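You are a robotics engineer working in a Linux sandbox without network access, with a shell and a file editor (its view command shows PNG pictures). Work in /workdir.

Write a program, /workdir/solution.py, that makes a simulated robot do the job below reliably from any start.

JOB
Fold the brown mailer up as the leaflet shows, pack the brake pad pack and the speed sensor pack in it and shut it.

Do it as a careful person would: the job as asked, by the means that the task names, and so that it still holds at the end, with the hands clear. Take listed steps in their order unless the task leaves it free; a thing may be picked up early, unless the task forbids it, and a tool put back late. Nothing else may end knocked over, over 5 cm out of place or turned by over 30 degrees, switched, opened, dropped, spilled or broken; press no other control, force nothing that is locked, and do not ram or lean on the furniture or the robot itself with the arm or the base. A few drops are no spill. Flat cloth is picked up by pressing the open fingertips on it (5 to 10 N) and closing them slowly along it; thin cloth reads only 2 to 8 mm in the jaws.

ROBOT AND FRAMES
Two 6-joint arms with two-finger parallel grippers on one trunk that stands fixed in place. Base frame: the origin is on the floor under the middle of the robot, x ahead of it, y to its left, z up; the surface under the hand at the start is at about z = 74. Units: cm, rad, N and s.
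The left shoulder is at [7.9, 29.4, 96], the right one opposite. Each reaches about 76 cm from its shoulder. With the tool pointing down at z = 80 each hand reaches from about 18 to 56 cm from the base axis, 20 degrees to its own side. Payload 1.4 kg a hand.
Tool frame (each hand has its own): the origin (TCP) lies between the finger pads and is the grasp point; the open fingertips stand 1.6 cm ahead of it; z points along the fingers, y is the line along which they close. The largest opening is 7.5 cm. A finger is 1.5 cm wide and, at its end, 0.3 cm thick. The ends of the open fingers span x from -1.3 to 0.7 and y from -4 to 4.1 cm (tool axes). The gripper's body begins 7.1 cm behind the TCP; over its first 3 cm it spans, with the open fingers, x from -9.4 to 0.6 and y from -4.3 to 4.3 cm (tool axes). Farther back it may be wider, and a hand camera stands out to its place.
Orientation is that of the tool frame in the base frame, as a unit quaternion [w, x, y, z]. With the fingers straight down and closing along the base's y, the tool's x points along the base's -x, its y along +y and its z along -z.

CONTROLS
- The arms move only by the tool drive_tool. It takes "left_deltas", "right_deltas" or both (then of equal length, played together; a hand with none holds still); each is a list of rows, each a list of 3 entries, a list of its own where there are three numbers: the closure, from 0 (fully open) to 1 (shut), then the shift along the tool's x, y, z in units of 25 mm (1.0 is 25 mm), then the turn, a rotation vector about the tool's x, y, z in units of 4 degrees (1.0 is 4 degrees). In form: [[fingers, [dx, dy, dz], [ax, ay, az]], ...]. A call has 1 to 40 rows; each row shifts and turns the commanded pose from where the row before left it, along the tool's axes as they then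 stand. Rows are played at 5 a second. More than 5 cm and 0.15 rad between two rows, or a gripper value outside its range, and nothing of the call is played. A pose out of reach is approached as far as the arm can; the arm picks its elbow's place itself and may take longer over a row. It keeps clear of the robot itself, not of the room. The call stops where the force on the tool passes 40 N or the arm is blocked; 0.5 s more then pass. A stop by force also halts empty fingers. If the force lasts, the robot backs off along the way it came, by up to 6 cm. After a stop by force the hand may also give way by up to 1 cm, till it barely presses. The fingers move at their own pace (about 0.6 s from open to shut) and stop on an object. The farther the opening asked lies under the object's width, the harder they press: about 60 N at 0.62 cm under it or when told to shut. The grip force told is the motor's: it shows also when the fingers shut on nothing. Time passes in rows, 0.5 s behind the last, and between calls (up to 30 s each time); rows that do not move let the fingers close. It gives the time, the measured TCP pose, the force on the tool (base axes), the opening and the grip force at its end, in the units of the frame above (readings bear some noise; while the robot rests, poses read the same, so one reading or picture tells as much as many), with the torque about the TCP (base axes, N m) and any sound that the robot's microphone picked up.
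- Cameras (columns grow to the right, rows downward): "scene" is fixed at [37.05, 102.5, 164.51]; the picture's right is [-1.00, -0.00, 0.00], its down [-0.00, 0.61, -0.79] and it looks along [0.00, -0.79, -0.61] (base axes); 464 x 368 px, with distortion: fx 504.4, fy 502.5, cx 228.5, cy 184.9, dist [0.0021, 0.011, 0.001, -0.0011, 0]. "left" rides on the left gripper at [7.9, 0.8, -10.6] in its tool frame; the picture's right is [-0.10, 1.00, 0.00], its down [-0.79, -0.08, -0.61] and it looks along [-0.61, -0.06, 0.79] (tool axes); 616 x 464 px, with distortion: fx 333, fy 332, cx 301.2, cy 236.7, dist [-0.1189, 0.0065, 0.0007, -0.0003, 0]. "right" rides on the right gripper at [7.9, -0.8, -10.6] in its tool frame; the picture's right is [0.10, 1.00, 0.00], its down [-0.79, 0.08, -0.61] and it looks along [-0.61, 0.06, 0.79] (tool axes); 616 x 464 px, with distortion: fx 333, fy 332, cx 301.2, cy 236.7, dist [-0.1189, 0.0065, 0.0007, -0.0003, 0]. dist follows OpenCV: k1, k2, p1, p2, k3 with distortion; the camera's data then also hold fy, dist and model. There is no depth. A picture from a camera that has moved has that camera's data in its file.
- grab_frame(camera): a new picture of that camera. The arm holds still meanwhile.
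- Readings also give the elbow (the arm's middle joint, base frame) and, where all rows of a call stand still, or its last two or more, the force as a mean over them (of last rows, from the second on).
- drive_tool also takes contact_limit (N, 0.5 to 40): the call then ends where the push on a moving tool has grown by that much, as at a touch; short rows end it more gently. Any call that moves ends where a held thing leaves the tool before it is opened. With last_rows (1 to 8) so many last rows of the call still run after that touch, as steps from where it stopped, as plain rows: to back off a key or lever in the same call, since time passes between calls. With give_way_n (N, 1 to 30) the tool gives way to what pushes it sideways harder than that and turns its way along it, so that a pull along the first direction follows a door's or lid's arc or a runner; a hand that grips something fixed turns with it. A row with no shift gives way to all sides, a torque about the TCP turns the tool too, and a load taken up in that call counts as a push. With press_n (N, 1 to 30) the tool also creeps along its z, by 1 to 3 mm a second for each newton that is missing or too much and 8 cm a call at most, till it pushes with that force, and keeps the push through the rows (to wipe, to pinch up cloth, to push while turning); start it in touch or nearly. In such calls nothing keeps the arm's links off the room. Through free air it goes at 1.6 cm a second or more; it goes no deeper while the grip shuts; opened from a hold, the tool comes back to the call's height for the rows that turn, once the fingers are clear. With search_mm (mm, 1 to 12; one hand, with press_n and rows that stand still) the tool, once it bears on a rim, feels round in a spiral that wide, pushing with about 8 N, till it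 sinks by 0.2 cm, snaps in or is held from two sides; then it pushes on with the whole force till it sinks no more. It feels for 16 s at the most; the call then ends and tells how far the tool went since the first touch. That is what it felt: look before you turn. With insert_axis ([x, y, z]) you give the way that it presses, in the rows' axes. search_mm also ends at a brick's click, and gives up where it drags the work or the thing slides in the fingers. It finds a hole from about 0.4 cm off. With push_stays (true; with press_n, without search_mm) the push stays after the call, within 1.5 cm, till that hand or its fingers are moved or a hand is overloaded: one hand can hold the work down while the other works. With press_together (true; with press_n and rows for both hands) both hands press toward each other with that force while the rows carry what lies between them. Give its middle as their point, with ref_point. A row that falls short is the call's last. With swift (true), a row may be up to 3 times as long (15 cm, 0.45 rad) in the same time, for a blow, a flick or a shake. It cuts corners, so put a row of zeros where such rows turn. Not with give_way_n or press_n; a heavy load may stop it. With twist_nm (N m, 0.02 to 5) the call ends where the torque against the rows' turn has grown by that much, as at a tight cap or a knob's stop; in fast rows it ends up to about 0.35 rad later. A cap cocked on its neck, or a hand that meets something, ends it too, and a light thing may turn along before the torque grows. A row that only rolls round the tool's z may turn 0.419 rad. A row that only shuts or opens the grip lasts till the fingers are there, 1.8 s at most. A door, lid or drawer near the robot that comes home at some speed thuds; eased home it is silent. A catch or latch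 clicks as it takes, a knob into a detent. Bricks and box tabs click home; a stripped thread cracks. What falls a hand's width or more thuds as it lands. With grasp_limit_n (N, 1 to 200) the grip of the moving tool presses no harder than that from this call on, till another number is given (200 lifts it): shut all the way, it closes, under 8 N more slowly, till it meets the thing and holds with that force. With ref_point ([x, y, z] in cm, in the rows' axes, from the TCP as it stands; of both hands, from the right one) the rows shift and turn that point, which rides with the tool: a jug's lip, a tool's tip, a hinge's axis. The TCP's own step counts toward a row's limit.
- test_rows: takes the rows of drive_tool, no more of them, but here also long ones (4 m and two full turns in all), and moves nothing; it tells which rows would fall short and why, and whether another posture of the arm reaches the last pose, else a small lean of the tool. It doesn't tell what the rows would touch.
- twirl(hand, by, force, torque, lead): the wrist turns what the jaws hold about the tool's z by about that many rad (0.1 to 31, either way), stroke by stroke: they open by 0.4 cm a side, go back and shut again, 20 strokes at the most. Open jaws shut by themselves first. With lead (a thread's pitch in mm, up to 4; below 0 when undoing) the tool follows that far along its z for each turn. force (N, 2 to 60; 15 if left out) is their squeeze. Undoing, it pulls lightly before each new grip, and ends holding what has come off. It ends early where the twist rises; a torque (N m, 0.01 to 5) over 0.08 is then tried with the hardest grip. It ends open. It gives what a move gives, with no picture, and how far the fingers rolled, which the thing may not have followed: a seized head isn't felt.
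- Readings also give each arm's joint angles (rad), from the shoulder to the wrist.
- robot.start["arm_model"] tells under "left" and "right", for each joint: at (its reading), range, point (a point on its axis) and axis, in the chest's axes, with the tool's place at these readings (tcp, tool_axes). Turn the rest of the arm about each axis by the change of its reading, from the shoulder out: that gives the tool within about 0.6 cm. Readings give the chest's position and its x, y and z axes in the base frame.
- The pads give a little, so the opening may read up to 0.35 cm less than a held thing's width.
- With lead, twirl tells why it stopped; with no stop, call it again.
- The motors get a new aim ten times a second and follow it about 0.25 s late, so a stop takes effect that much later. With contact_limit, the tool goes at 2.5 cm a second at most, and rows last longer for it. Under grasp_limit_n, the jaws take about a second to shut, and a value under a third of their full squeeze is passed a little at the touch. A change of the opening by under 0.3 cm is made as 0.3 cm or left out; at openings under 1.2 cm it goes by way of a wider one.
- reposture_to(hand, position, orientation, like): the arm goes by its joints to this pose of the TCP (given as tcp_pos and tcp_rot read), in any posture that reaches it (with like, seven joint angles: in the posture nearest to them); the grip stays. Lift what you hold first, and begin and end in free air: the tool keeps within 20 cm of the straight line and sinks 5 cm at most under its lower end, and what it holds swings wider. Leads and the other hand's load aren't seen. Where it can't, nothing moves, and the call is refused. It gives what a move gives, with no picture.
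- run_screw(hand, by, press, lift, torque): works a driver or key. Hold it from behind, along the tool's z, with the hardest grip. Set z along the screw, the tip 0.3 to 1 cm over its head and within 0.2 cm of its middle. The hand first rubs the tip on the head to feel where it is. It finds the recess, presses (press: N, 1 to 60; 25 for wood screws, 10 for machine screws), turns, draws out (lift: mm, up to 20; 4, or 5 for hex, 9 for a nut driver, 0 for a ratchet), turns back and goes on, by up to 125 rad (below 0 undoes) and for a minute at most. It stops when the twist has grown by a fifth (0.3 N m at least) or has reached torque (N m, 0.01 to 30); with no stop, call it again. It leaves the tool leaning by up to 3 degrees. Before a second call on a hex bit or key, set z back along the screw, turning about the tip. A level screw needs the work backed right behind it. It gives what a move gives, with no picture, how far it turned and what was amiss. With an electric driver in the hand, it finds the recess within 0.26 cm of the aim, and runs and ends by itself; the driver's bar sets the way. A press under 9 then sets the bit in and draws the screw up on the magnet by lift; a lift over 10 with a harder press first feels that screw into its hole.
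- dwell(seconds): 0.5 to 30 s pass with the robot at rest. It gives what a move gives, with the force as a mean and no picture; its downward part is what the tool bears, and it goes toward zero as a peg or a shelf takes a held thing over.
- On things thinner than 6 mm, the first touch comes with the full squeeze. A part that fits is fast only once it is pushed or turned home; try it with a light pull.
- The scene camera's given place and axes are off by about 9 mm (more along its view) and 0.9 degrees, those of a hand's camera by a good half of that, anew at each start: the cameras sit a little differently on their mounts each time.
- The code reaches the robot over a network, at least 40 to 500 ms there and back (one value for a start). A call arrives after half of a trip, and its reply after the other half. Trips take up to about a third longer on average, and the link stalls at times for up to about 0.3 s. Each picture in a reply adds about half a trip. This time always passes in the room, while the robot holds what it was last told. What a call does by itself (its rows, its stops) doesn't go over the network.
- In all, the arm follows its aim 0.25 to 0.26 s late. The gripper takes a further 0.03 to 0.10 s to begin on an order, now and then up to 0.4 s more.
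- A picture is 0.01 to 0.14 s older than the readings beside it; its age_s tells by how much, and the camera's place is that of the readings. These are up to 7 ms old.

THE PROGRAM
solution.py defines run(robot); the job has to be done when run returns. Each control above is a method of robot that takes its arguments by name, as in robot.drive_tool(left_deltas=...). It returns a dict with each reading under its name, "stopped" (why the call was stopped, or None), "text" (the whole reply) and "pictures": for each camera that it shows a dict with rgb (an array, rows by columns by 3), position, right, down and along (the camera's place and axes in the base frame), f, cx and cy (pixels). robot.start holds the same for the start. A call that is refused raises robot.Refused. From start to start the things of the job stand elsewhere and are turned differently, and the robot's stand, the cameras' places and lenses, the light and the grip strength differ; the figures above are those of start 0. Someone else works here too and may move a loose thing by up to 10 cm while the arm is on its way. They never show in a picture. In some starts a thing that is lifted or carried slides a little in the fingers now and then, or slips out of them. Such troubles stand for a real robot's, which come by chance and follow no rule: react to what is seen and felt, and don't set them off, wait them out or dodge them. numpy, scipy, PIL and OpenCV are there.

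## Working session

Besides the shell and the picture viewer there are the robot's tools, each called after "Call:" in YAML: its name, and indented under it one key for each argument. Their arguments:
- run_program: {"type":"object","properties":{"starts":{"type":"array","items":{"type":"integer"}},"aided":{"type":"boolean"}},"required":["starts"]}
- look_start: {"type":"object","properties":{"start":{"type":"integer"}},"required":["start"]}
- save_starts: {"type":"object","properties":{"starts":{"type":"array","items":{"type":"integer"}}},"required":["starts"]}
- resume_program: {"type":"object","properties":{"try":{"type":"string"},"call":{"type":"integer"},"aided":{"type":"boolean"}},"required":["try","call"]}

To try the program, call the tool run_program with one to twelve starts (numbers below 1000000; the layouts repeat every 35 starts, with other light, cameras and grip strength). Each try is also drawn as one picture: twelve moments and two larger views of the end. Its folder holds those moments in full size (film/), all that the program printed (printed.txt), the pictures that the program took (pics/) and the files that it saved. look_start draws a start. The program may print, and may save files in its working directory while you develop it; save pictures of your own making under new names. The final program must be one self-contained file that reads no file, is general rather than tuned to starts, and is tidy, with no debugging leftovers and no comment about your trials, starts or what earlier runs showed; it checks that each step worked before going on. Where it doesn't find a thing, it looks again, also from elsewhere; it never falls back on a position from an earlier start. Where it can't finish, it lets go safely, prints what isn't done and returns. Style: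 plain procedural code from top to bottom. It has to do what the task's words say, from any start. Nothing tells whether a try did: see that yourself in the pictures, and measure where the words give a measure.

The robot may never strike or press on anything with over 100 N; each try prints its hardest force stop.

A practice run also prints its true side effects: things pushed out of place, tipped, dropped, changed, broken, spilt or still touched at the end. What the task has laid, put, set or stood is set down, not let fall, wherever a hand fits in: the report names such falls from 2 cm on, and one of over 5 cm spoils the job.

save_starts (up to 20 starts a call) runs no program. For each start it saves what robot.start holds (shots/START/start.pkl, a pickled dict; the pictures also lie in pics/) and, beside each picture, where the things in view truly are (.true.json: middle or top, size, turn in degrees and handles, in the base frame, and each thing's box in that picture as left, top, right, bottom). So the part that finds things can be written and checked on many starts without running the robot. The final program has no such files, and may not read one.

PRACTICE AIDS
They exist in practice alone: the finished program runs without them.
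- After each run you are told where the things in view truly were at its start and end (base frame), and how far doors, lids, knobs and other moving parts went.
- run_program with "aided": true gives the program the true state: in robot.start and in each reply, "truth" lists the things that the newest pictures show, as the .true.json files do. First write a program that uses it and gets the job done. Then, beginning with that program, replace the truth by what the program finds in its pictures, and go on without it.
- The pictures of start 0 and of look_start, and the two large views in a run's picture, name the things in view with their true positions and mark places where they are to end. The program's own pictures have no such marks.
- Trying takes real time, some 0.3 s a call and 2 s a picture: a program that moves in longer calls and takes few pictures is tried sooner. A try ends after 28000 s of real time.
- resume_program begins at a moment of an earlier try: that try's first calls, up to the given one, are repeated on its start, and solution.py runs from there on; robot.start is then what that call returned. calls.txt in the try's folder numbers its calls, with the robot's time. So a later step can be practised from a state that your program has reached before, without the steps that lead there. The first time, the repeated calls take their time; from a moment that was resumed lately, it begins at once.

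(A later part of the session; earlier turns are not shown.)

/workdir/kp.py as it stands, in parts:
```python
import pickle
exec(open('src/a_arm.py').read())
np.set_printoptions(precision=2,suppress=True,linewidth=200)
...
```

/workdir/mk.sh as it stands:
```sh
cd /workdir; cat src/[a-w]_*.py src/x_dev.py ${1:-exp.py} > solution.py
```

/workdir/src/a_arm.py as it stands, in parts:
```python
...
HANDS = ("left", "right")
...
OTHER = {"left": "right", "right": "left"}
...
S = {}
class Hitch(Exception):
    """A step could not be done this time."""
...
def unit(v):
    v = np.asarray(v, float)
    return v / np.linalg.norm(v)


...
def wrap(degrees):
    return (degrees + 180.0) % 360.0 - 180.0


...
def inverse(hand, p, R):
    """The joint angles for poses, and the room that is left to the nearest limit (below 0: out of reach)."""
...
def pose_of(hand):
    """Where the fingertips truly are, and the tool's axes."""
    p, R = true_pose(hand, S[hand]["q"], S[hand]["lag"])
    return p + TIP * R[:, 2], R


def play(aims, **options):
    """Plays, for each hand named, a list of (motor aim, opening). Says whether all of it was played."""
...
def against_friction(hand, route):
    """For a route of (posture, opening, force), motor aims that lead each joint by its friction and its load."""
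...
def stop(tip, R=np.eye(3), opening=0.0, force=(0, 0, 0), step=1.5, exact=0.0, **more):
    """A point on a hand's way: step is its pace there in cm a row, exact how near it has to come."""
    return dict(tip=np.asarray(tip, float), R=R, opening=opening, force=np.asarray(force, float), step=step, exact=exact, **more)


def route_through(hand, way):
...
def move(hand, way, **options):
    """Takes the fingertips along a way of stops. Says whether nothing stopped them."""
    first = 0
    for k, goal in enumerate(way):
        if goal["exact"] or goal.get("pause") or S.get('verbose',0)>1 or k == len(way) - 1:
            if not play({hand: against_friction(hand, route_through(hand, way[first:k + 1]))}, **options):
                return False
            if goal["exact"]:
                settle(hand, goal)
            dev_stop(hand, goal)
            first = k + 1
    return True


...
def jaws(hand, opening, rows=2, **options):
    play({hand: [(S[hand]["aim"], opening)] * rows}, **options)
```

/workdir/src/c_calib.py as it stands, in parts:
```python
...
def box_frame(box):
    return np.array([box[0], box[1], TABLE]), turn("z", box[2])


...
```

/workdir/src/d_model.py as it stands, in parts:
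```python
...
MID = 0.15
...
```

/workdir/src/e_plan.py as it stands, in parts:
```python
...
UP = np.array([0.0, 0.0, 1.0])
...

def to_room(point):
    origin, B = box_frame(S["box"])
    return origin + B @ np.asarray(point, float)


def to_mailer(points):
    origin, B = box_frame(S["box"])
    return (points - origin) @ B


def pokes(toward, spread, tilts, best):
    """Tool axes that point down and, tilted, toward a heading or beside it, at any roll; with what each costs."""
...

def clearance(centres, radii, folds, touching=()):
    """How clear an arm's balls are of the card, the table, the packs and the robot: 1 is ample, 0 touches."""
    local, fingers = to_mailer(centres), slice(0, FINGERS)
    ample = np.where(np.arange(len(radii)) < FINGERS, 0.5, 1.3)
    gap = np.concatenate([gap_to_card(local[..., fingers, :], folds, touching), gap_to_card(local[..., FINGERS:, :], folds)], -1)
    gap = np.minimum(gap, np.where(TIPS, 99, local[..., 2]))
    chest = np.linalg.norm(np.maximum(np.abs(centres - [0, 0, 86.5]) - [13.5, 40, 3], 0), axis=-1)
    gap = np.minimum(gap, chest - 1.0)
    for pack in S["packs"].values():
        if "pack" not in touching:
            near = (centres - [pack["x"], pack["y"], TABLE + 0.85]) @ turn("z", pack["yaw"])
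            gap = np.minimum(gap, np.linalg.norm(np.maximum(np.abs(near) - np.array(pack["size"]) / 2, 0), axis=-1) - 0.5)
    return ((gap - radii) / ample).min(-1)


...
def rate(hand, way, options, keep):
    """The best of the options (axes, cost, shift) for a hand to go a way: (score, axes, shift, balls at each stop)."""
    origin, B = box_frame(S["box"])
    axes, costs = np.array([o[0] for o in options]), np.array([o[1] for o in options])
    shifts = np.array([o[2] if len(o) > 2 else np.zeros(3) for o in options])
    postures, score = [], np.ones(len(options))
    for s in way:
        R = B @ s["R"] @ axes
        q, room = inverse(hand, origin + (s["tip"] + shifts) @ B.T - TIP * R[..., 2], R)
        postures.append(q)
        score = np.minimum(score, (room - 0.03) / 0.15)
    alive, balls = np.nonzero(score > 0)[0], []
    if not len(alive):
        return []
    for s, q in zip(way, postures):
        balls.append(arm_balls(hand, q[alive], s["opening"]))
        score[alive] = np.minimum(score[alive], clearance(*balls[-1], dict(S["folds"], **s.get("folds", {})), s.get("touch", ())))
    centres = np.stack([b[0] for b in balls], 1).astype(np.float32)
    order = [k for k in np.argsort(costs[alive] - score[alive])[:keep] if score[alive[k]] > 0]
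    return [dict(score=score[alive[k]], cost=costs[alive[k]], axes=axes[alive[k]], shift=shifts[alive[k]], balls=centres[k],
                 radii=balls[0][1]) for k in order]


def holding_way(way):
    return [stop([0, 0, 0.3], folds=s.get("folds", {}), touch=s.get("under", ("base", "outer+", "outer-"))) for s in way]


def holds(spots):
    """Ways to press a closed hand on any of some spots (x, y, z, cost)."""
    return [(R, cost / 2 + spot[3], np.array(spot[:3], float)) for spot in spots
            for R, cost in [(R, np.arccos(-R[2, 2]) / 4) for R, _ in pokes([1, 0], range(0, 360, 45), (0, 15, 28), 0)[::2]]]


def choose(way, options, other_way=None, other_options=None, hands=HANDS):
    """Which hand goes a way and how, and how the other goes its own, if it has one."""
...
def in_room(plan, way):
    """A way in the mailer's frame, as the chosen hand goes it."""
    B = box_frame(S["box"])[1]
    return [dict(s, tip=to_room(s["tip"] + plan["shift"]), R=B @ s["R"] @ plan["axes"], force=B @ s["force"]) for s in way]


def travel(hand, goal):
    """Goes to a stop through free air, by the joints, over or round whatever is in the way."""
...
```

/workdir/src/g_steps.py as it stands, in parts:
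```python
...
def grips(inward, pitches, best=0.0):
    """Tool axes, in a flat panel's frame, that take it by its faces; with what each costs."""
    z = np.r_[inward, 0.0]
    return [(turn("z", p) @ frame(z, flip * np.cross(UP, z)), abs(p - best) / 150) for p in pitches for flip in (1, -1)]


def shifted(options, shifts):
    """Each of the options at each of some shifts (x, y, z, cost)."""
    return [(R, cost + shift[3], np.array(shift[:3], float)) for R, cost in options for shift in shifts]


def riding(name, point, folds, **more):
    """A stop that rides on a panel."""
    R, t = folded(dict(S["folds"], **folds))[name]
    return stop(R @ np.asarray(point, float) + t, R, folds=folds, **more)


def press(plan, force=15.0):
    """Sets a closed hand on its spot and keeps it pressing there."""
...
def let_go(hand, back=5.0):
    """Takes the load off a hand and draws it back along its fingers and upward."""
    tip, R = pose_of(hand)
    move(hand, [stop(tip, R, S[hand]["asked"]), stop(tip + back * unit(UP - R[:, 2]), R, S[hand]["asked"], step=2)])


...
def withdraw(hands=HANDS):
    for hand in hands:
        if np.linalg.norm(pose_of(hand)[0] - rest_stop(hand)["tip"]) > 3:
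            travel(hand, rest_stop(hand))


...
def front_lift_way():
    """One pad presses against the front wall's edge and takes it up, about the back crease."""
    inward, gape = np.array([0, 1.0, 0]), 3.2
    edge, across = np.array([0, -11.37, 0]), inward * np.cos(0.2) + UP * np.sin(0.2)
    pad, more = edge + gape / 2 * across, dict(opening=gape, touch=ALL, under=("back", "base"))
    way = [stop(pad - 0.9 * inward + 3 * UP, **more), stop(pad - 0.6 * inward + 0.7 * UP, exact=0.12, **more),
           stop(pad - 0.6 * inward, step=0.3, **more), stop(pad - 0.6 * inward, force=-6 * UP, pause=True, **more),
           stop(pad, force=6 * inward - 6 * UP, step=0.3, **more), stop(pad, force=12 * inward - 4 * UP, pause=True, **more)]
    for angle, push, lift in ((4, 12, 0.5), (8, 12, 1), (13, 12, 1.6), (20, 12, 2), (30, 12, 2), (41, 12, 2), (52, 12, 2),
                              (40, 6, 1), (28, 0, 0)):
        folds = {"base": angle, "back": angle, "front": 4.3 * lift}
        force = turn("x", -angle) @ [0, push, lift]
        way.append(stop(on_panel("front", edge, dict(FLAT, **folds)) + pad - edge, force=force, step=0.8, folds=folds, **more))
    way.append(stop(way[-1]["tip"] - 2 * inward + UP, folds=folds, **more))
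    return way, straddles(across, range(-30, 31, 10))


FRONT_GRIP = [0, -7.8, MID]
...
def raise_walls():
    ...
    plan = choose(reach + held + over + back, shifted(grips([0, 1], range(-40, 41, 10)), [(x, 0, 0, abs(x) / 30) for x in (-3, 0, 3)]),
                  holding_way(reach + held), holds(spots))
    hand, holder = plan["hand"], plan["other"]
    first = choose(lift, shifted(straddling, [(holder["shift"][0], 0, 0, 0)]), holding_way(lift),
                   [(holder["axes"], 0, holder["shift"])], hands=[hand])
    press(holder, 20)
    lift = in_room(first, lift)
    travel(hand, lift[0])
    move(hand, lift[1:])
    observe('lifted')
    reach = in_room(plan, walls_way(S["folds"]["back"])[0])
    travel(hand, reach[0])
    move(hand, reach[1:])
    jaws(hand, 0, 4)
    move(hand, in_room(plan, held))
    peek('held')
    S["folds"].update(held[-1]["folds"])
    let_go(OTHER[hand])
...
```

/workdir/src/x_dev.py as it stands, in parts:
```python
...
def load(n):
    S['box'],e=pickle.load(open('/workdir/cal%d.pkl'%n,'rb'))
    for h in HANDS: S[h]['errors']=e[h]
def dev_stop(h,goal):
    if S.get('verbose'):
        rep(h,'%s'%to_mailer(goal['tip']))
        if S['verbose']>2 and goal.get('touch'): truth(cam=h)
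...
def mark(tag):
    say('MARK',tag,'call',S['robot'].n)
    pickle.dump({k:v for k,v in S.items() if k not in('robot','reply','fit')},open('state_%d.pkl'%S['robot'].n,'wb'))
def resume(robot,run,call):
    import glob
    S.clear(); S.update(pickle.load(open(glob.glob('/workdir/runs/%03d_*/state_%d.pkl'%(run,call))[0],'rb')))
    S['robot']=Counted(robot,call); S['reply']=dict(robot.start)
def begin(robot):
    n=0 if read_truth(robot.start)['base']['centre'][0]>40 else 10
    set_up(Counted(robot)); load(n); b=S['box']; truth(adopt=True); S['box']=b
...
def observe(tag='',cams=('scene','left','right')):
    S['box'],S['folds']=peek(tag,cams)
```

Call:
run_program:
  starts: [0]
  aided: true

```text
start 0: the program ran to its end; ended at 127 s after 131 calls; force stops 0; side effects: mailer back is still touched; picture: runs/029_start0/film.png
truly, at the start (base frame, cm): brown mailer middle [40.3, 8.5, 74.1], turned 168.0 degrees; brake pad pack middle [36.1, 30.3, 74.8], turned 172.0 degrees; brown mailer inside top [40.3, 8.1, 74.3], turned 168.0 degrees; speed sensor pack middle [41.0, -34.0, 74.8], turned -33.0 degrees; brown mailer lid middle [36.9, -8.1, 74.1], turned to -0.0 degrees (shut 90.0, open 0.0); brown mailer right lid wing middle [26.8, -6.1, 74.1], turned to 0.0 degrees (shut 90.0, open 0.0); brown mailer tuck flap middle [35.3, -16.0, 74.1], turned to -0.0 degrees (shut 90.0, open 0.0); brown mailer back wall middle [38.6, 0.1, 74.1], turned to -0.0 degrees (shut 90.0, open 0.0); brown mailer right front ear middle [30.8, 19.0, 74.1], turned to -0.0 degrees (shut 90.0, open 0.0); brown mailer right back ear middle [27.4, 2.5, 74.1], turned to 0.0 degrees (shut 90.0, open 0.0); brown mailer front wall middle [42.1, 16.8, 74.1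], turned to 0.0 degrees (shut 90.0, open 0.0); brown mailer left lid wing middle [47.0, -10.3, 74.1], turned to 0.0 degrees (shut 90.0, open 0.0); brown mailer right outer wall middle [28.3, 10.9, 74.1], turned to -0.0 degrees (shut 90.0, open 0.0); brown mailer right wall top middle [25.2, 11.6, 74.1], turned to -0.0 degrees (shut 90.0, open 0.0); brown mailer right inner wall middle [22.1, 12.2, 74.1], turned to 0.0 degrees (shut 90.0, open 0.0); brown mailer left back ear middle [49.9, -2.1, 74.1], turned to 0.0 degrees (shut 90.0, open 0.0)
truly, at the end (base frame, cm): brown mailer middle [40.4, 8.4, 74.2], turned 168.0 degrees; brake pad pack middle [36.1, 30.3, 74.8], turned 172.0 degrees; brown mailer inside top [40.3, 8.0, 74.3], turned 168.0 degrees; speed sensor pack middle [41.0, -34.0, 74.8], turned -33.0 degrees; brown mailer back wall middle [38.6, 0.0, 74.1], turned to 0.5 degrees (shut 90.0, open 0.0); brown mailer right back ear middle [27.4, 2.4, 74.2], turned to 0.3 degrees (shut 90.0, open 0.0); brown mailer right front ear middle [30.8, 18.9, 74.3], turned to 0.0 degrees (shut 90.0, open 0.0); brown mailer front wall middle [42.1, 16.7, 74.3], turned to 1.3 degrees (shut 90.0, open 0.0); brown mailer lid middle [37.0, -8.2, 74.2], turned to 0.1 degrees (shut 90.0, open 0.0); brown mailer right lid wing middle [26.8, -6.2, 74.2], turned to 0.3 degrees (shut 90.0, open 0.0); brown mailer right outer wall middle [28.4, 10.8, 74.2], turned to 1.0 degrees (shut 90.0, open 0.0); brown mailer right wall top middle [25.2, 11.5, 74.3], turned to -0.0 degrees (shut 90.0, open 0.0); brown mailer left back ear middle [49.9, -2.2, 74.2], turned to 0.1 degrees (shut 90.0, open 0.0); brown mailer left lid wing middle [47.1, -10.4, 74.2], turned to 0.1 degrees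 (shut 90.0, open 0.0); brown mailer tuck flap middle [35.3, -16.1, 74.2], turned to -0.0 degrees (shut 90.0, open 0.0); brown mailer right inner wall middle [22.1, 12.1, 74.4], turned to -0.0 degrees (shut 90.0, open 0.0)
truly, parts that move: brown mailer lid turns from 90 (shut) to 0 (open) degrees: -0 at the start, -0 to 0.1 on the way, 0.1 at the end; brown mailer right lid wing turns from 90 (shut) to 0 (open) degrees: 0 at the start, 0 to 0.3 on the way, 0.3 at the end; brown mailer tuck flap turns from 90 (shut) to 0 (open) degrees: -0 at the start, -0 to -0 on the way, -0 at the end; brown mailer back wall turns from 90 (shut) to 0 (open) degrees: -0 at the start, -0 to 14.3 on the way, 0.5 at the end; brown mailer right front ear turns from 90 (shut) to 0 (open) degrees: -0 at the start, -0 to -0 on the way, 0 at the end; brown mailer right back ear turns from 90 (shut) to 0 (open) degrees: 0 at the start, 0 to 0.3 on the way, 0.3 at the end; brown mailer front wall turns from 90 (shut) to 0 (open) degrees: 0 at the start, -0.1 to 6.9 on the way, 1.3 at the end; brown mailer left lid wing turns from 90 (shut) to 0 (open) degrees: 0 at the start, 0 to 0.1 on the way, 0.1 at the end
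t0   TRUTH  ([40.3, 8.5, 74.1], 168.0, 0) 
t4 plan left 1.00 tilt11 az90 x[1. 0. 0.] | other [4.  8.2 0. ] tilt15 az-90 x[ 0.9 -0.5  0.1]
3 29 -0.79 -0.12 t11 b 0.0 f-0.0 |  0.14 -0.16 t12 b 0.0 f-0.1 |  0.51 -0.05 t12 b 0.0 f-0.1 |  0.65  1.35 t13 b 4.2 f1.2 |  0.75  2.59 t13 b 7.9 f3.1 |  1.08  4.39 t12 b12.9 f6.7 |
5 48 -0.64 -0.09 t12 b 0.4 f1.3 |  0.33 -0.11 t11 b 0.4 f1.3 |  0.57 -0.12 t12 b 0.4 f1.3 |  0.68  1.09 t12 b 4.4 f1.3 |  0.84  2.61 t13 b 8.7 f3.2 |  1.18  4.57 t13 b14.3 f6.7 |
2.5 67 -0.59 -0.20 t11 b 0.4 f1.3 |  0.20 -0.16 t12 b 0.4 f1.3 |  0.69 -0.09 t13 b 0.4 f1.3 |  0.70  1.13 t13 b 4.4 f1.3 |  0.93  2.51 t13 b 8.8 f3.2 |  1.23  4.42 t13 b13.9 f6.7 |
4 87 -0.65 -0.15 t11 b 0.4 f1.3 |  0.22 -0.15 t12 b 0.4 f1.1 |  0.67 -0.08 t12 b 0.3 f1.1 |  0.74  1.24 t13 b 4.7 f1.1 |  0.90  2.60 t13 b 8.6 f3.1 |  1.19  4.53 t13 b14.0 f6.7 |
3.5 108 -0.65 -0.15 t11 b 0.4 f1.3 |  0.18 -0.12 t12 b 0.4 f1.3 |  0.69 -0.06 t12 b 0.4 f1.3 |  0.71  1.35 t13 b 4.9 f1.3 |  0.95  2.71 t13 b 9.1 f3.3 |  1.25  4.43 t13 b14.3 f6.8 |
6 129 -0.73 -0.13 t11 b 0.4 f1.3 |  0.21 -0.08 t12 b 0.4 f1.3 |  0.58 -0.06 t13 b 0.4 f1.3 |  0.74  1.38 t13 b 5.2 f1.3 |  0.93  2.69 t13 b 8.8 f3.3 |  1.23  4.53 t13 b14.2 f6.9 |
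```

```bash
cd /workdir; python3 - <<'E'
s=open('src/g_steps.py').read()
s=s.replace('''           stop(pad, force=6 * inward - 6 * UP, step=0.3, **more), stop(pad, force=12 * inward - 4 * UP, pause=True, **more)]''','''           stop(pad, force=6 * inward - 4 * UP, step=0.2, pause=0.5, **more), stop(pad, force=12 * inward - 3 * UP, pause=0.5, **more)]''')
s=s.replace("force=-6 * UP, pause=True,","force=-6 * UP, pause=0.2,")
s=s.replace("force=force, step=0.8, folds=folds, **more))\n","force=force, step=0.4 + angle / 80, folds=folds, **more))\n        if push == 12:\n            way[-1].update(pause=0.2, near=2.0)\n")
s=s.replace("    move(hand, lift[1:])\n","    if not move(hand, lift[1:]):\n        raise Hitch('the pad slipped')\n")
open('src/g_steps.py','w').write(s)
s=open('src/a_arm.py').read()
s=s.replace('''            if not play({hand: against_friction(hand, route_through(hand, way[first:k + 1]))}, **options):
                return False
''','''            aims = against_friction(hand, route_through(hand, way[first:k + 1]))
            if not play({hand: aims + aims[-1:] * int(goal.get("pause", 0) / 0.2)}, **options):
                return False
''')
s=s.replace('''            dev_stop(hand, goal)
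''','''            dev_stop(hand, goal)
            if np.linalg.norm(pose_of(hand)[0] - goal["tip"]) > goal.get("near", 99):
                return False
''')
open('src/a_arm.py','w').write(s)
E
cat > exp.py <<'E'
def run(robot):
    begin(robot); withdraw()
    plan=raise_walls(); observe('walls'); S['plan']=plan; mark('walls')
    jaws(plan['hand'],4,3); observe('free')
E
sh mk.sh
```

```text
(no output)
```

Call:
run_program:
  starts: [0]
  aided: true

```text
start 0: the program ran to its end; ended at 105 s after 47 calls; force stops 0; side effects: none; picture: runs/030_start0/film.png
truly, at the start (base frame, cm): brown mailer middle [40.3, 8.5, 74.1], turned 168.0 degrees; brake pad pack middle [36.1, 30.3, 74.8], turned 172.0 degrees; brown mailer inside top [40.3, 8.1, 74.3], turned 168.0 degrees; speed sensor pack middle [41.0, -34.0, 74.8], turned -33.0 degrees; brown mailer lid middle [36.9, -8.1, 74.1], turned to -0.0 degrees (shut 90.0, open 0.0); brown mailer right lid wing middle [26.8, -6.1, 74.1], turned to 0.0 degrees (shut 90.0, open 0.0); brown mailer tuck flap middle [35.3, -16.0, 74.1], turned to -0.0 degrees (shut 90.0, open 0.0); brown mailer back wall middle [38.6, 0.1, 74.1], turned to -0.0 degrees (shut 90.0, open 0.0); brown mailer right front ear middle [30.8, 19.0, 74.1], turned to -0.0 degrees (shut 90.0, open 0.0); brown mailer right back ear middle [27.4, 2.5, 74.1], turned to 0.0 degrees (shut 90.0, open 0.0); brown mailer front wall middle [42.1, 16.8, 74.1], turned to 0.0 degrees (shut 90.0, open 0.0); brown mailer left lid wing middle [47.0, -10.3, 74.1], turned to 0.0 degrees (shut 90.0, open 0.0); brown mailer right outer wall middle [28.3, 10.9, 74.1], turned to -0.0 degrees (shut 90.0, open 0.0); brown mailer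 right wall top middle [25.2, 11.6, 74.1], turned to -0.0 degrees (shut 90.0, open 0.0); brown mailer right inner wall middle [22.1, 12.2, 74.1], turned to 0.0 degrees (shut 90.0, open 0.0); brown mailer left back ear middle [49.9, -2.1, 74.1], turned to 0.0 degrees (shut 90.0, open 0.0)
truly, at the end (base frame, cm): brown mailer middle [40.7, 8.2, 74.1], turned 167.0 degrees; brake pad pack middle [36.1, 30.3, 74.8], turned 172.0 degrees; brown mailer inside top [40.6, 7.8, 74.3], turned 167.0 degrees; speed sensor pack middle [41.0, -34.0, 74.8], turned -33.0 degrees; brown mailer front wall middle [42.2, 14.9, 76.8], turned to 66.1 degrees (shut 90.0, open 0.0); brown mailer right front ear middle [31.0, 17.3, 76.7], turned to -0.0 degrees (shut 90.0, open 0.0); brown mailer left front ear middle [53.4, 12.3, 76.7], turned to -0.0 degrees (shut 90.0, open 0.0); brown mailer right outer wall middle [28.8, 10.9, 74.2], turned to 0.0 degrees (shut 90.0, open 0.0); brown mailer back wall middle [39.2, 1.3, 76.7], turned to 60.5 degrees (shut 90.0, open 0.0); brown mailer left outer wall middle [52.7, 5.5, 74.2], turned to 0.8 degrees (shut 90.0, open 0.0); brown mailer right wall top middle [25.6, 11.6, 74.2], turned to 1.1 degrees (shut 90.0, open 0.0); brown mailer right back ear middle [28.0, 3.9, 76.6], turned to 0.8 degrees (shut 90.0, open 0.0); brown mailer left wall top middle [55.8, 4.8, 74.2], turned to 0.0 degrees (shut 90.0, open 0.0); brown mailer right inner wall middle [22.5, 12.3, 74.3], turned to 0.8 degrees (shut 90.0, open 0.0); brown mailer left back ear middle [50.4, -1.1, 76.6], turned to 1.2 degrees (shut 90.0, open 0.0); brown mailer lid middle [38.3, -2.7, 84.0], turned to 0.1 degrees (shut 90.0, open 0.0)
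truly, parts that move: brown mailer lid turns from 90 (shut) to 0 (open) degrees: -0 at the start, -0 to 0.6 on the way, 0.1 at the end; brown mailer right lid wing turns from 90 (shut) to 0 (open) degrees: 0 at the start, 0 to 0.4 on the way, 0.4 at the end; brown mailer tuck flap turns from 90 (shut) to 0 (open) degrees: -0 at the start, -0 to -0 on the way, -0 at the end; brown mailer back wall turns from 90 (shut) to 0 (open) degrees: -0 at the start, -0 to 119 on the way, 60.5 at the end; brown mailer right front ear turns from 90 (shut) to 0 (open) degrees: -0 at the start, -0 to -0 on the way, -0 at the end; brown mailer right back ear turns from 90 (shut) to 0 (open) degrees: 0 at the start, -2.5 to 0.9 on the way, 0.8 at the end; brown mailer front wall turns from 90 (shut) to 0 (open) degrees: 0 at the start, -11 to 115.8 on the way, 66.1 at the end; brown mailer left lid wing turns from 90 (shut) to 0 (open) degrees: 0 at the start, 0 to 0.4 on the way, 0.4 at the end
t0   TRUTH  ([40.3, 8.5, 74.1], 168.0, 0) 
t4 plan left 1.00 tilt90 az120 x[0.9 0.5 0. ] | other [-3.   8.2  0. ] tilt28 az-90 x[ 0.9 -0.4  0.2]
t4 plan left 1.00 tilt11 az90 x[1. 0. 0.] | other [-3.   8.2  0. ] tilt28 az-90 x[ 0.9 -0.4  0.2]
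t36   TRUE lifted [ 40.34   8.43 168.38] e0.07 base=19 back=19 outer-=3
t49   TRUE held [ 40.32   8.43 168.52] e0.25 base=73 front=7 back=73 be+=-2 outer+=3 be-=-3 outer-=3
t59   TRUE over [ 39.34   2.61 166.47] e0.05 base=119 front=-11 back=119 outer+=-3
t84   TRUE front [ 40.53   6.73 168.48] e0.07 front=116 back=60
t102   TRUE walls [ 40.73   8.23 167.34] e0.12 base=2 front=66 back=60
t102 MARK walls call 43
t104   TRUE free [ 40.72   8.21 167.37] e0.10 front=66 back=60
```

```bash
cd /workdir; python3 - <<'E'
s=open('src/e_plan.py').read()
s=s.replace('''def to_room(point):
    origin, B = box_frame(S["box"])
    return origin + B @ np.asarray(point, float)


def to_mailer(points):
    origin, B = box_frame(S["box"])
    return (points - origin) @ B
''','''def to_room(point):
    origin, B = box_frame(S["box"])
    return origin + B @ np.asarray(point, float)


def to_mailer(points, box=None):
    origin, B = box_frame(S["box"] if box is None else box)
    return (points - origin) @ B
''')
s=s.replace("def clearance(centres, radii, folds, touching=()):","def clearance(centres, radii, folds, touching=(), box=None):")
s=s.replace("to_mailer(centres), slice","to_mailer(centres, box), slice")
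s=s.replace('''    origin, B = box_frame(S["box"])
    axes, costs =''','''    axes, costs =''')
s=s.replace('''        R = B @ s["R"] @ axes
        q, room = inverse(hand, origin + (s["tip"] + shifts) @ B.T''','''        origin, B = box_frame(s.get("box", S["box"]))
        R = B @ s["R"] @ axes
        q, room = inverse(hand, origin + (s["tip"] + shifts @ s["R"].T) @ B.T''')
s=s.replace('''        score[alive] = np.minimum(score[alive], clearance(*balls[-1], dict(S["folds"], **s.get("folds", {})), s.get("touch", ())))''',
'''        folds = dict(S["folds"], **s.get("folds", {}))
        score[alive] = np.minimum(score[alive], clearance(*balls[-1], folds, s.get("touch", ()), s.get("box")))''')
s=s.replace('''    B = box_frame(S["box"])[1]
    return [dict(s, tip=to_room(s["tip"] + plan["shift"]), R=B @ s["R"] @ plan["axes"], force=B @ s["force"]) for s in way]''',
'''    stops = []
    for s in way:
        origin, B = box_frame(s.get("box", S["box"]))
        stops.append(dict(s, tip=origin + B @ (s["tip"] + s["R"] @ plan["shift"]), R=B @ s["R"] @ plan["axes"], force=B @ s["force"]))
    return stops''')
open('src/e_plan.py','w').write(s)
E
cat > src/h_more.py <<'E'


def follow(plan, way):
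    """The chosen hand comes to the start of a way and goes it."""
    way = in_room(plan, way)
    travel(plan["hand"], way[0])
    return move(plan["hand"], way[1:])


def over_front(front, height, **more):
    return riding("front", [0, FRONT_GRIP[1] - height, MID], {"front": front}, touch=("front",), **more)


def carry_box(goal):
    """Takes the front wall and slides the mailer to another place and heading."""
    front, start = S["folds"]["front"], S["box"]
    change = np.r_[goal[:2] - start[:2], wrap(goal[2] - start[2])]
    reach = [over_front(front, 6, opening=4), over_front(front, 0, opening=4, exact=0.15), over_front(front, 0, rows=4, pause=0.2)]
    way = [over_front(front, 0.3, box=start + change * t) for t in np.linspace(0, 1, 7)]
    leave = [over_front(front, 0, box=goal, exact=0.15), over_front(front, 0, box=goal, opening=4, pause=0.2), over_front(front, 6, box=goal, opening=4)]
    plan = choose(reach + way + leave, shifted(grips([0, 1], range(-40, 41, 10)), [(x, 0, 0, abs(x) / 30) for x in (-4, 0, 4)]))
    follow(plan, reach + way + leave)
    S["box"] = goal
    withdraw()


BASE_SPOTS = [(x, y, 0, 0.0) for x in (-6, 0, 6) for y in (-2.5, 2.5)]


def fold_ear(name):
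    """A fingertip pushes an ear round into the box."""
    side, end = (1 if "+" in name else -1), (1 if "back" in name else -1)
    way = []
    for angle, push in ((-22, 0), (15, 2), (45, 3), (75, 3), (105, 4)):
        s = riding(name, [12.3 * side, 8.5 * end, -0.4], {name: angle})
        way.append(stop(s["tip"], force=push * s["R"][:, 2], folds={name: max(angle, 0)}, touch=(name,), step=1.0))
    way[0]["exact"], way[-1]["pause"] = 0.2, 3.0
    away = unit([side, 0, 0.8])
    way = [stop(way[0]["tip"] + 5 * away)] + way + [stop(way[-1]["tip"] + 6 * away, folds={name: 55}, touch=(name,))]
    plan = choose(way, pokes([-side, 0], (-60, -30, 0, 30, 60), (25, 35, 45, 55), 45), holding_way(way), holds(BASE_SPOTS))
    press(plan["other"])
    follow(plan, way)
    S["folds"][name] = 55
    let_go(plan["other"]["hand"])
    withdraw()
E
cat > exp.py <<'E'
def run(robot):
    resume(robot,30,43); hand=S['plan']['hand']; S['folds']['base']=0
    jaws(hand,4,3); let_go(hand,6); withdraw(); observe()
    carry_box(np.array([36,0,-90.])); observe(); mark('turned')
    for n in ('back ear+','back ear-','front ear+','front ear-'):
        fold_ear(n); observe(n); mark(n)
E
sh mk.sh
```

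```text
(no output)
```

Call:
resume_program:
  try: "030_start0"
  call: 43
  aided: true

```text
start 0: the program crashed; ended at 110 s after 6 calls; force stops 0; side effects: none; picture: runs/031_start0/film.png
truly, at the start (base frame, cm): brown mailer middle [40.3, 8.5, 74.1], turned 168.0 degrees; brake pad pack middle [36.1, 30.3, 74.8], turned 172.0 degrees; brown mailer inside top [40.3, 8.1, 74.3], turned 168.0 degrees; speed sensor pack middle [41.0, -34.0, 74.8], turned -33.0 degrees; brown mailer lid middle [36.9, -8.1, 74.1], turned to -0.0 degrees (shut 90.0, open 0.0); brown mailer right lid wing middle [26.8, -6.1, 74.1], turned to 0.0 degrees (shut 90.0, open 0.0); brown mailer tuck flap middle [35.3, -16.0, 74.1], turned to -0.0 degrees (shut 90.0, open 0.0); brown mailer back wall middle [38.6, 0.1, 74.1], turned to -0.0 degrees (shut 90.0, open 0.0); brown mailer right front ear middle [30.8, 19.0, 74.1], turned to -0.0 degrees (shut 90.0, open 0.0); brown mailer right back ear middle [27.4, 2.5, 74.1], turned to 0.0 degrees (shut 90.0, open 0.0); brown mailer front wall middle [42.1, 16.8, 74.1], turned to 0.0 degrees (shut 90.0, open 0.0); brown mailer left lid wing middle [47.0, -10.3, 74.1], turned to 0.0 degrees (shut 90.0, open 0.0); brown mailer right outer wall middle [28.3, 10.9, 74.1], turned to -0.0 degrees (shut 90.0, open 0.0); brown mailer right wall top middle [25.2, 11.6, 74.1], turned to -0.0 degrees (shut 90.0, open 0.0); brown mailer right inner wall middle [22.1, 12.2, 74.1], turned to 0.0 degrees (shut 90.0, open 0.0); brown mailer left back ear middle [49.9, -2.1, 74.1], turned to 0.0 degrees (shut 90.0, open 0.0)
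truly, at the end (base frame, cm): brown mailer middle [40.7, 8.2, 74.1], turned 167.0 degrees; brake pad pack middle [36.1, 30.3, 74.8], turned 172.0 degrees; brown mailer inside top [40.6, 7.8, 74.3], turned 167.0 degrees; speed sensor pack middle [41.0, -34.0, 74.8], turned -33.0 degrees; brown mailer right front ear middle [31.0, 17.3, 76.7], turned to -0.0 degrees (shut 90.0, open 0.0); brown mailer tuck flap middle [37.4, -6.5, 91.0], turned to -0.0 degrees (shut 90.0, open 0.0); brown mailer right inner wall middle [22.5, 12.3, 74.3], turned to 0.8 degrees (shut 90.0, open 0.0); brown mailer right wall top middle [25.6, 11.6, 74.2], turned to 1.1 degrees (shut 90.0, open 0.0); brown mailer front wall middle [42.2, 14.9, 76.8], turned to 66.1 degrees (shut 90.0, open 0.0); brown mailer right outer wall middle [28.8, 10.9, 74.2], turned to 0.0 degrees (shut 90.0, open 0.0); brown mailer right lid wing middle [28.2, -0.5, 84.1], turned to 0.4 degrees (shut 90.0, open 0.0); brown mailer right back ear middle [28.0, 3.9, 76.6], turned to 0.8 degrees (shut 90.0, open 0.0); brown mailer lid middle [38.3, -2.7, 84.0], turned to 0.1 degrees (shut 90.0, open 0.0); brown mailer left lid wing middle [48.3, -5.0, 84.1], turned to 0.8 degrees (shut 90.0, open 0.0); brown mailer back wall middle [39.2, 1.3, 76.7], turned to 60.5 degrees (shut 90.0, open 0.0); brown mailer left front ear middle [53.4, 12.3, 76.7], turned to -0.0 degrees (shut 90.0, open 0.0)
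truly, parts that move: brown mailer lid turns from 90 (shut) to 0 (open) degrees: -0 at the start, -0 to 0.6 on the way, 0.1 at the end; brown mailer right lid wing turns from 90 (shut) to 0 (open) degrees: 0 at the start, 0 to 0.4 on the way, 0.4 at the end; brown mailer tuck flap turns from 90 (shut) to 0 (open) degrees: -0 at the start, -0 to -0 on the way, -0 at the end; brown mailer back wall turns from 90 (shut) to 0 (open) degrees: -0 at the start, -0 to 119 on the way, 60.5 at the end; brown mailer right front ear turns from 90 (shut) to 0 (open) degrees: -0 at the start, -0 to -0 on the way, -0 at the end; brown mailer right back ear turns from 90 (shut) to 0 (open) degrees: 0 at the start, -2.5 to 0.9 on the way, 0.8 at the end; brown mailer front wall turns from 90 (shut) to 0 (open) degrees: 0 at the start, -11 to 115.8 on the way, 66.1 at the end; brown mailer left lid wing turns from 90 (shut) to 0 (open) degrees: 0 at the start, 0 to 0.8 on the way, 0.8 at the end
t109   TRUE  [ 40.71   8.22 167.39] e0.09 front=66 back=60
Traceback (most recent call last):
  File "solution.py", line 963, in run
    carry_box(np.array([36,0,-90.])); observe(); mark('turned')
    ~~~~~~~~~^^^^^^^^^^^^^^^^^^^^^^^
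  File "solution.py", line 857, in carry_box
    plan = choose(reach + way + leave, shifted(grips([0, 1], range(-40, 41, 10)), [(x, 0, 0, abs(x) / 30) for x in (-4, 0, 4)]))
  File "solution.py", line 646, in choose
    raise Hitch("the hands find no room for this")
<run_path>.Hitch: the hands find no room for this
```

```bash
cd /workdir; cat > off.py <<'E'
import glob
exec(compile(''.join(open(f).read() for f in sorted(glob.glob('/workdir/src/[a-w]_*.py'))+['/workdir/src/x_dev.py']),'all','exec'))
def play(aims,**o):
    for h,s in aims.items():
        a=S[h]; a['aim'],a['asked']=s[-1]; a['opening']=a['asked']; a['q']=S[h].get('last',a['aim']); a['lag']=np.zeros(6)
    S['reply']['t']+=.2*max(len(s) for s in aims.values())+.7
    return True
_af=against_friction
def against_friction(hand,route):
    S[hand]['last']=route[-1][0]; return _af(hand,route)
def settle(*a,**k): pass
def wait(s): pass
def peek(*a,**k): pass
def observe(*a,**k): pass
def mark(*a): pass
def state(run,call):
    S.clear(); S.update(pickle.load(open(glob.glob('/workdir/runs/%03d_*/state_%d.pkl'%(run,call))[0],'rb'))); S['reply']={'t':0}
_choose=choose
def choose(way,options,*a,**k):
    try: return _choose(way,options,*a,**k)
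    except Hitch:
        if S.get('why',1):
            for h in HANDS: print(' why',h,'each',[len(rate(h,[s],options,999)) for s in way],'cum',[len(rate(h,way[:i+1],options,999)) for i in range(len(way))],'other',len(rate(OTHER[h],a[0],a[1],999)) if a and a[0] else '')
        raise
E
cat > t.py <<'E'
from off import *
state(30,43); S['folds']['base']=0; withdraw()
try: carry_box(np.array([36,0,-90.]))
except Hitch as e: print(e)
S['box']=np.array([36,0,-90.])
for n in ('back ear+','back ear-','front ear+','front ear-'):
    try: fold_ear(n)
    except Hitch as e: print(e)
E
time python3 t.py
```

```text
 why left each [19, 19, 19, 19, 19, 21, 33, 35, 24, 19, 19, 20, 23] cum [19, 18, 18, 18, 18, 18, 18, 15, 4, 0, 0, 0, 0] other 
 why right each [0, 0, 0, 0, 0, 5, 11, 14, 19, 19, 19, 20, 23] cum [0, 0, 0, 0, 0, 0, 0, 0, 0, 0, 0, 0, 0] other 
the hands find no room for this
t5 plan right 1.00 tilt35 az180 x[-0.7 -0.5  0.5] | other [-6.  -2.5  0. ] tilt0 az0 x[-0.5 -0.9  0. ]
t32 plan left 1.00 tilt35 az0 x[ 0.7 -0.5  0.5] | other [ 6.  -2.5  0. ] tilt0 az0 x[ 0.5 -0.9  0. ]
t59 plan right 1.00 tilt45 az180 x[-0.4 -0.9  0.4] | other [-6.  -2.5  0. ] tilt0 az0 x[-1.  0.  0.]
t84 plan left 1.00 tilt45 az0 x[ 0.4 -0.9  0.4] | other [6.  2.5 0. ] tilt0 az0 x[1. 0. 0.]
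real	0m2.568s
user	0m2.632s
sys	0m0.104s
```

```bash
cd /workdir; python3 - <<'E'
s=open('src/h_more.py').read()
a=s.index('def carry_box'); b=s.index('BASE_SPOTS')
s=s[:a]+'''def carry_way(goal):
    front, start = S["folds"]["front"], S["box"]
    way = [over_front(front, 6, opening=4), over_front(front, 0, opening=4, exact=0.15), over_front(front, 0, rows=4, pause=0.2)]
    way += [over_front(front, 0.3, box=start + (goal - start) * t) for t in np.linspace(0, 1, 7)]
    return way + [over_front(front, 0, box=goal, exact=0.15), over_front(front, 0, box=goal, opening=4, pause=0.2),
                  over_front(front, 6, box=goal, opening=4)]


def carry_box(goal):
    """Takes the front wall and slides the mailer to another place and heading, in as many grips as it needs."""
    options = shifted(grips([0, 1], range(-40, 41, 10)), [(x, 0, 0, abs(x) / 30) for x in (-4, 0, 4)])
    for _ in range(6):
        change = np.r_[goal[:2] - S["box"][:2], wrap(goal[2] - S["box"][2])]
        if np.linalg.norm(change * [1, 1, 0.2]) < 1.5:
            return withdraw()
        for share in (1, 0.7, 0.5, 0.3):
            way = carry_way(S["box"] + share * change)
            if any(rate(hand, way, options, 1) for hand in HANDS):
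                break
        plan = choose(way, options)
        withdraw([OTHER[plan["hand"]]])
        follow(plan, way)
        S["box"] = way[-1]["box"]
        observe()


'''+s[b:]
open('src/h_more.py','w').write(s)
E
python3 t.py; sh mk.sh
```

```text
t5 plan left 1.00 tilt90 az90 x[1. 0. 0.] 
t18 plan left 1.00 tilt90 az90 x[-1.  0.  0.] 
t36 plan right 1.00 tilt35 az180 x[-0.7 -0.5  0.5] | other [-6.  -2.5  0. ] tilt0 az0 x[-0.5 -0.9  0. ]
t63 plan left 1.00 tilt35 az0 x[ 0.7 -0.5  0.5] | other [ 6.  -2.5  0. ] tilt0 az0 x[ 0.5 -0.9  0. ]
t90 plan right 1.00 tilt45 az180 x[-0.4 -0.9  0.4] | other [-6.  -2.5  0. ] tilt0 az0 x[-1.  0.  0.]
t115 plan left 1.00 tilt45 az0 x[ 0.4 -0.9  0.4] | other [6.  2.5 0. ] tilt0 az0 x[1. 0. 0.]
```

Call:
resume_program:
  try: "030_start0"
  call: 43
  aided: true

```text
start 0: the program ran to its end; ended at 302 s after 110 calls; force stops 0; side effects: none; picture: runs/032_start0/film.png
truly, at the start (base frame, cm): brown mailer middle [40.3, 8.5, 74.1], turned 168.0 degrees; brake pad pack middle [36.1, 30.3, 74.8], turned 172.0 degrees; brown mailer inside top [40.3, 8.1, 74.3], turned 168.0 degrees; speed sensor pack middle [41.0, -34.0, 74.8], turned -33.0 degrees; brown mailer lid middle [36.9, -8.1, 74.1], turned to -0.0 degrees (shut 90.0, open 0.0); brown mailer right lid wing middle [26.8, -6.1, 74.1], turned to 0.0 degrees (shut 90.0, open 0.0); brown mailer tuck flap middle [35.3, -16.0, 74.1], turned to -0.0 degrees (shut 90.0, open 0.0); brown mailer back wall middle [38.6, 0.1, 74.1], turned to -0.0 degrees (shut 90.0, open 0.0); brown mailer right front ear middle [30.8, 19.0, 74.1], turned to -0.0 degrees (shut 90.0, open 0.0); brown mailer right back ear middle [27.4, 2.5, 74.1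], turned to 0.0 degrees (shut 90.0, open 0.0); brown mailer front wall middle [42.1, 16.8, 74.1], turned to 0.0 degrees (shut 90.0, open 0.0); brown mailer left lid wing middle [47.0, -10.3, 74.1], turned to 0.0 degrees (shut 90.0, open 0.0); brown mailer right outer wall middle [28.3, 10.9, 74.1], turned to -0.0 degrees (shut 90.0, open 0.0); brown mailer right wall top middle [25.2, 11.6, 74.1], turned to -0.0 degrees (shut 90.0, open 0.0); brown mailer right inner wall middle [22.1, 12.2, 74.1], turned to 0.0 degrees (shut 90.0, open 0.0); brown mailer left back ear middle [49.9, -2.1, 74.1], turned to 0.0 degrees (shut 90.0, open 0.0)
truly, at the end (base frame, cm): brown mailer middle [35.7, 0.1, 74.2], turned -90.0 degrees; brake pad pack middle [36.1, 30.3, 74.8], turned 172.0 degrees; brown mailer inside top [36.1, 0.1, 74.3], turned -90.0 degrees; speed sensor pack middle [41.0, -34.0, 74.8], turned -33.0 degrees; brown mailer left inner wall middle [35.6, 18.8, 74.2], turned to -0.0 degrees (shut 90.0, open 0.0); brown mailer right inner wall middle [35.8, -18.5, 74.3], turned to 0.7 degrees (shut 90.0, open 0.0); brown mailer left front ear middle [28.7, 11.6, 76.6], turned to -0.0 degrees (shut 90.0, open 0.0); brown mailer right front ear middle [30.8, -10.1, 77.6], turned to 60.1 degrees (shut 90.0, open 0.0); brown mailer left wall top middle [35.6, 15.6, 74.2], turned to -0.0 degrees (shut 90.0, open 0.0); brown mailer right wall top middle [35.8, -15.3, 74.2], turned to 0.9 degrees (shut 90.0, open 0.0); brown mailer left outer wall middle [35.6, 12.4, 74.2], turned to 0.4 degrees (shut 90.0, open 0.0); brown mailer right outer wall middle [35.8, -12.1, 74.2], turned to 0.2 degrees (shut 90.0, open 0.0); brown mailer left back ear middle [43.8, 11.7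, 75.3], turned to -0.2 degrees (shut 90.0, open 0.0); brown mailer right back ear middle [43.9, -11.3, 75.3], turned to -0.3 degrees (shut 90.0, open 0.0); brown mailer left lid wing middle [51.6, 10.5, 78.9], turned to 0.7 degrees (shut 90.0, open 0.0); brown mailer front wall middle [28.8, 0.1, 76.7], turned to 63.4 degrees (shut 90.0, open 0.0)
truly, parts that move: brown mailer lid turns from 90 (shut) to 0 (open) degrees: -0 at the start, -0.5 to 0.1 on the way, -0.5 at the end; brown mailer right lid wing turns from 90 (shut) to 0 (open) degrees: 0 at the start, 0 to 0.4 on the way, 0.4 at the end; brown mailer tuck flap turns from 90 (shut) to 0 (open) degrees: -0 at the start, -0 to -0 on the way, -0 at the end; brown mailer back wall turns from 90 (shut) to 0 (open) degrees: -0 at the start, -0 to 60.5 on the way, 24.9 at the end; brown mailer right front ear turns from 90 (shut) to 0 (open) degrees: -0 at the start, -0.1 to 108.8 on the way, 60.1 at the end; brown mailer right back ear turns from 90 (shut) to 0 (open) degrees: 0 at the start, -3.6 to 0.8 on the way, -0.3 at the end; brown mailer front wall turns from 90 (shut) to 0 (open) degrees: 0 at the start, 0 to 66.6 on the way, 63.4 at the end; brown mailer left lid wing turns from 90 (shut) to 0 (open) degrees: 0 at the start, 0 to 0.8 on the way, 0.7 at the end
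t109   TRUE  [ 40.71   8.22 167.39] e0.09 front=66 back=60
t109 plan left 1.00 tilt90 az90 x[1. 0. 0.] 
t125   TRUE  [ 37.09   2.22 239.31] e0.07 front=66 back=60
t125 plan left 1.00 tilt90 az90 x[-1.  0.  0.] 
t149   TRUE  [ 35.71  -0.05 269.59] e0.08 front=65 back=60
t153   TRUE  [ 35.71  -0.05 269.53] e0.09 
t153 MARK turned call 83
t153 plan right 1.00 tilt35 az180 x[-0.7 -0.5  0.5] | other [-6.  -2.5  0. ] tilt0 az0 x[-0.5 -0.9  0. ]
t188   TRUE back ear+ [ 36.01   0.19 269.34] e4.88 base=5 front=65
t188 MARK back ear+ call 102
t188 plan left 1.00 tilt45 az0 x[ 0.4 -0.9  0.4] | other [6.  2.5 0. ] tilt0 az0 x[0.5 0.9 0. ]
t224   TRUE back ear- [ 36.04   0.18 269.44] e4.97 base=5 front=65
t224 MARK back ear- call 117
t224 plan right 1.00 tilt45 az180 x[ 0.6 -0.5 -0.6] | other [-6.  -2.5  0. ] tilt0 az0 x[-0.5 -0.9  0. ]
t256   TRUE front ear+ [ 35.49   0.19 269.86] e5.51 base=31 front=63 fe+=60
t256 MARK front ear+ call 132
t256 plan left 1.00 tilt45 az0 x[-0.6  0.5 -0.6] | other [6.  2.5 0. ] tilt15 az45 x[ 0.3 -1.  -0.1]
t301   TRUE front ear- [ 36.03   0.16 269.52] e4.59 base=5 front=63 fe+=60
t301 MARK front ear- call 153
```

```bash
cd /workdir; ls runs/032_start0/film runs/032_start0/pics | head -50 | tr '\n' ' '; sed -n 84,103p runs/032_start0/calls.txt | tr '\n' ';'
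```

```text
runs/032_start0/film: 00_103s.png 01_109s.png 02_124s.png 03_143s.png 04_153s.png 05_171s.png 06_188s.png 07_211s.png 08_225s.png 09_257s.png 10_290s.png 11_302s.png  runs/032_start0/pics: 056_right.json 056_right.png 061_scene.json 061_scene.png 062_left.json 062_left.png 063_right.json 063_right.png 076_scene.json 076_scene.png 077_left.json 077_left.png 078_right.json 078_right.png 095_scene.json 095_scene.png 096_left.json 096_left.png 097_right.json 097_right.png 099_scene.json 099_scene.png 100_left.json 100_left.png 101_right.json 101_right.png 121_scene.json 121_scene.png 122_left.json 122_left.png 123_right.json 123_right.png 139_scene.json 139_scene.png 140_left.json 84 157.5 s drive_tool;85 158.7 s drive_tool;86 159.6 s drive_tool;87 162.0 s drive_tool;88 165.6 s drive_tool;89 167.3 s drive_tool;90 168.1 s drive_tool;91 168.9 s drive_tool;92 170.0 s drive_tool;93 170.8 s drive_tool;94 171.6 s drive_tool;95 177.1 s drive_tool;96 178.7 s drive_tool;97 181.1 s drive_tool;98 184.2 s drive_tool;99 187.6 s drive_tool;100 187.8 s grab_frame;101 188.1 s grab_frame;102 188.2 s grab_frame;103 195.6 s drive_tool;
```

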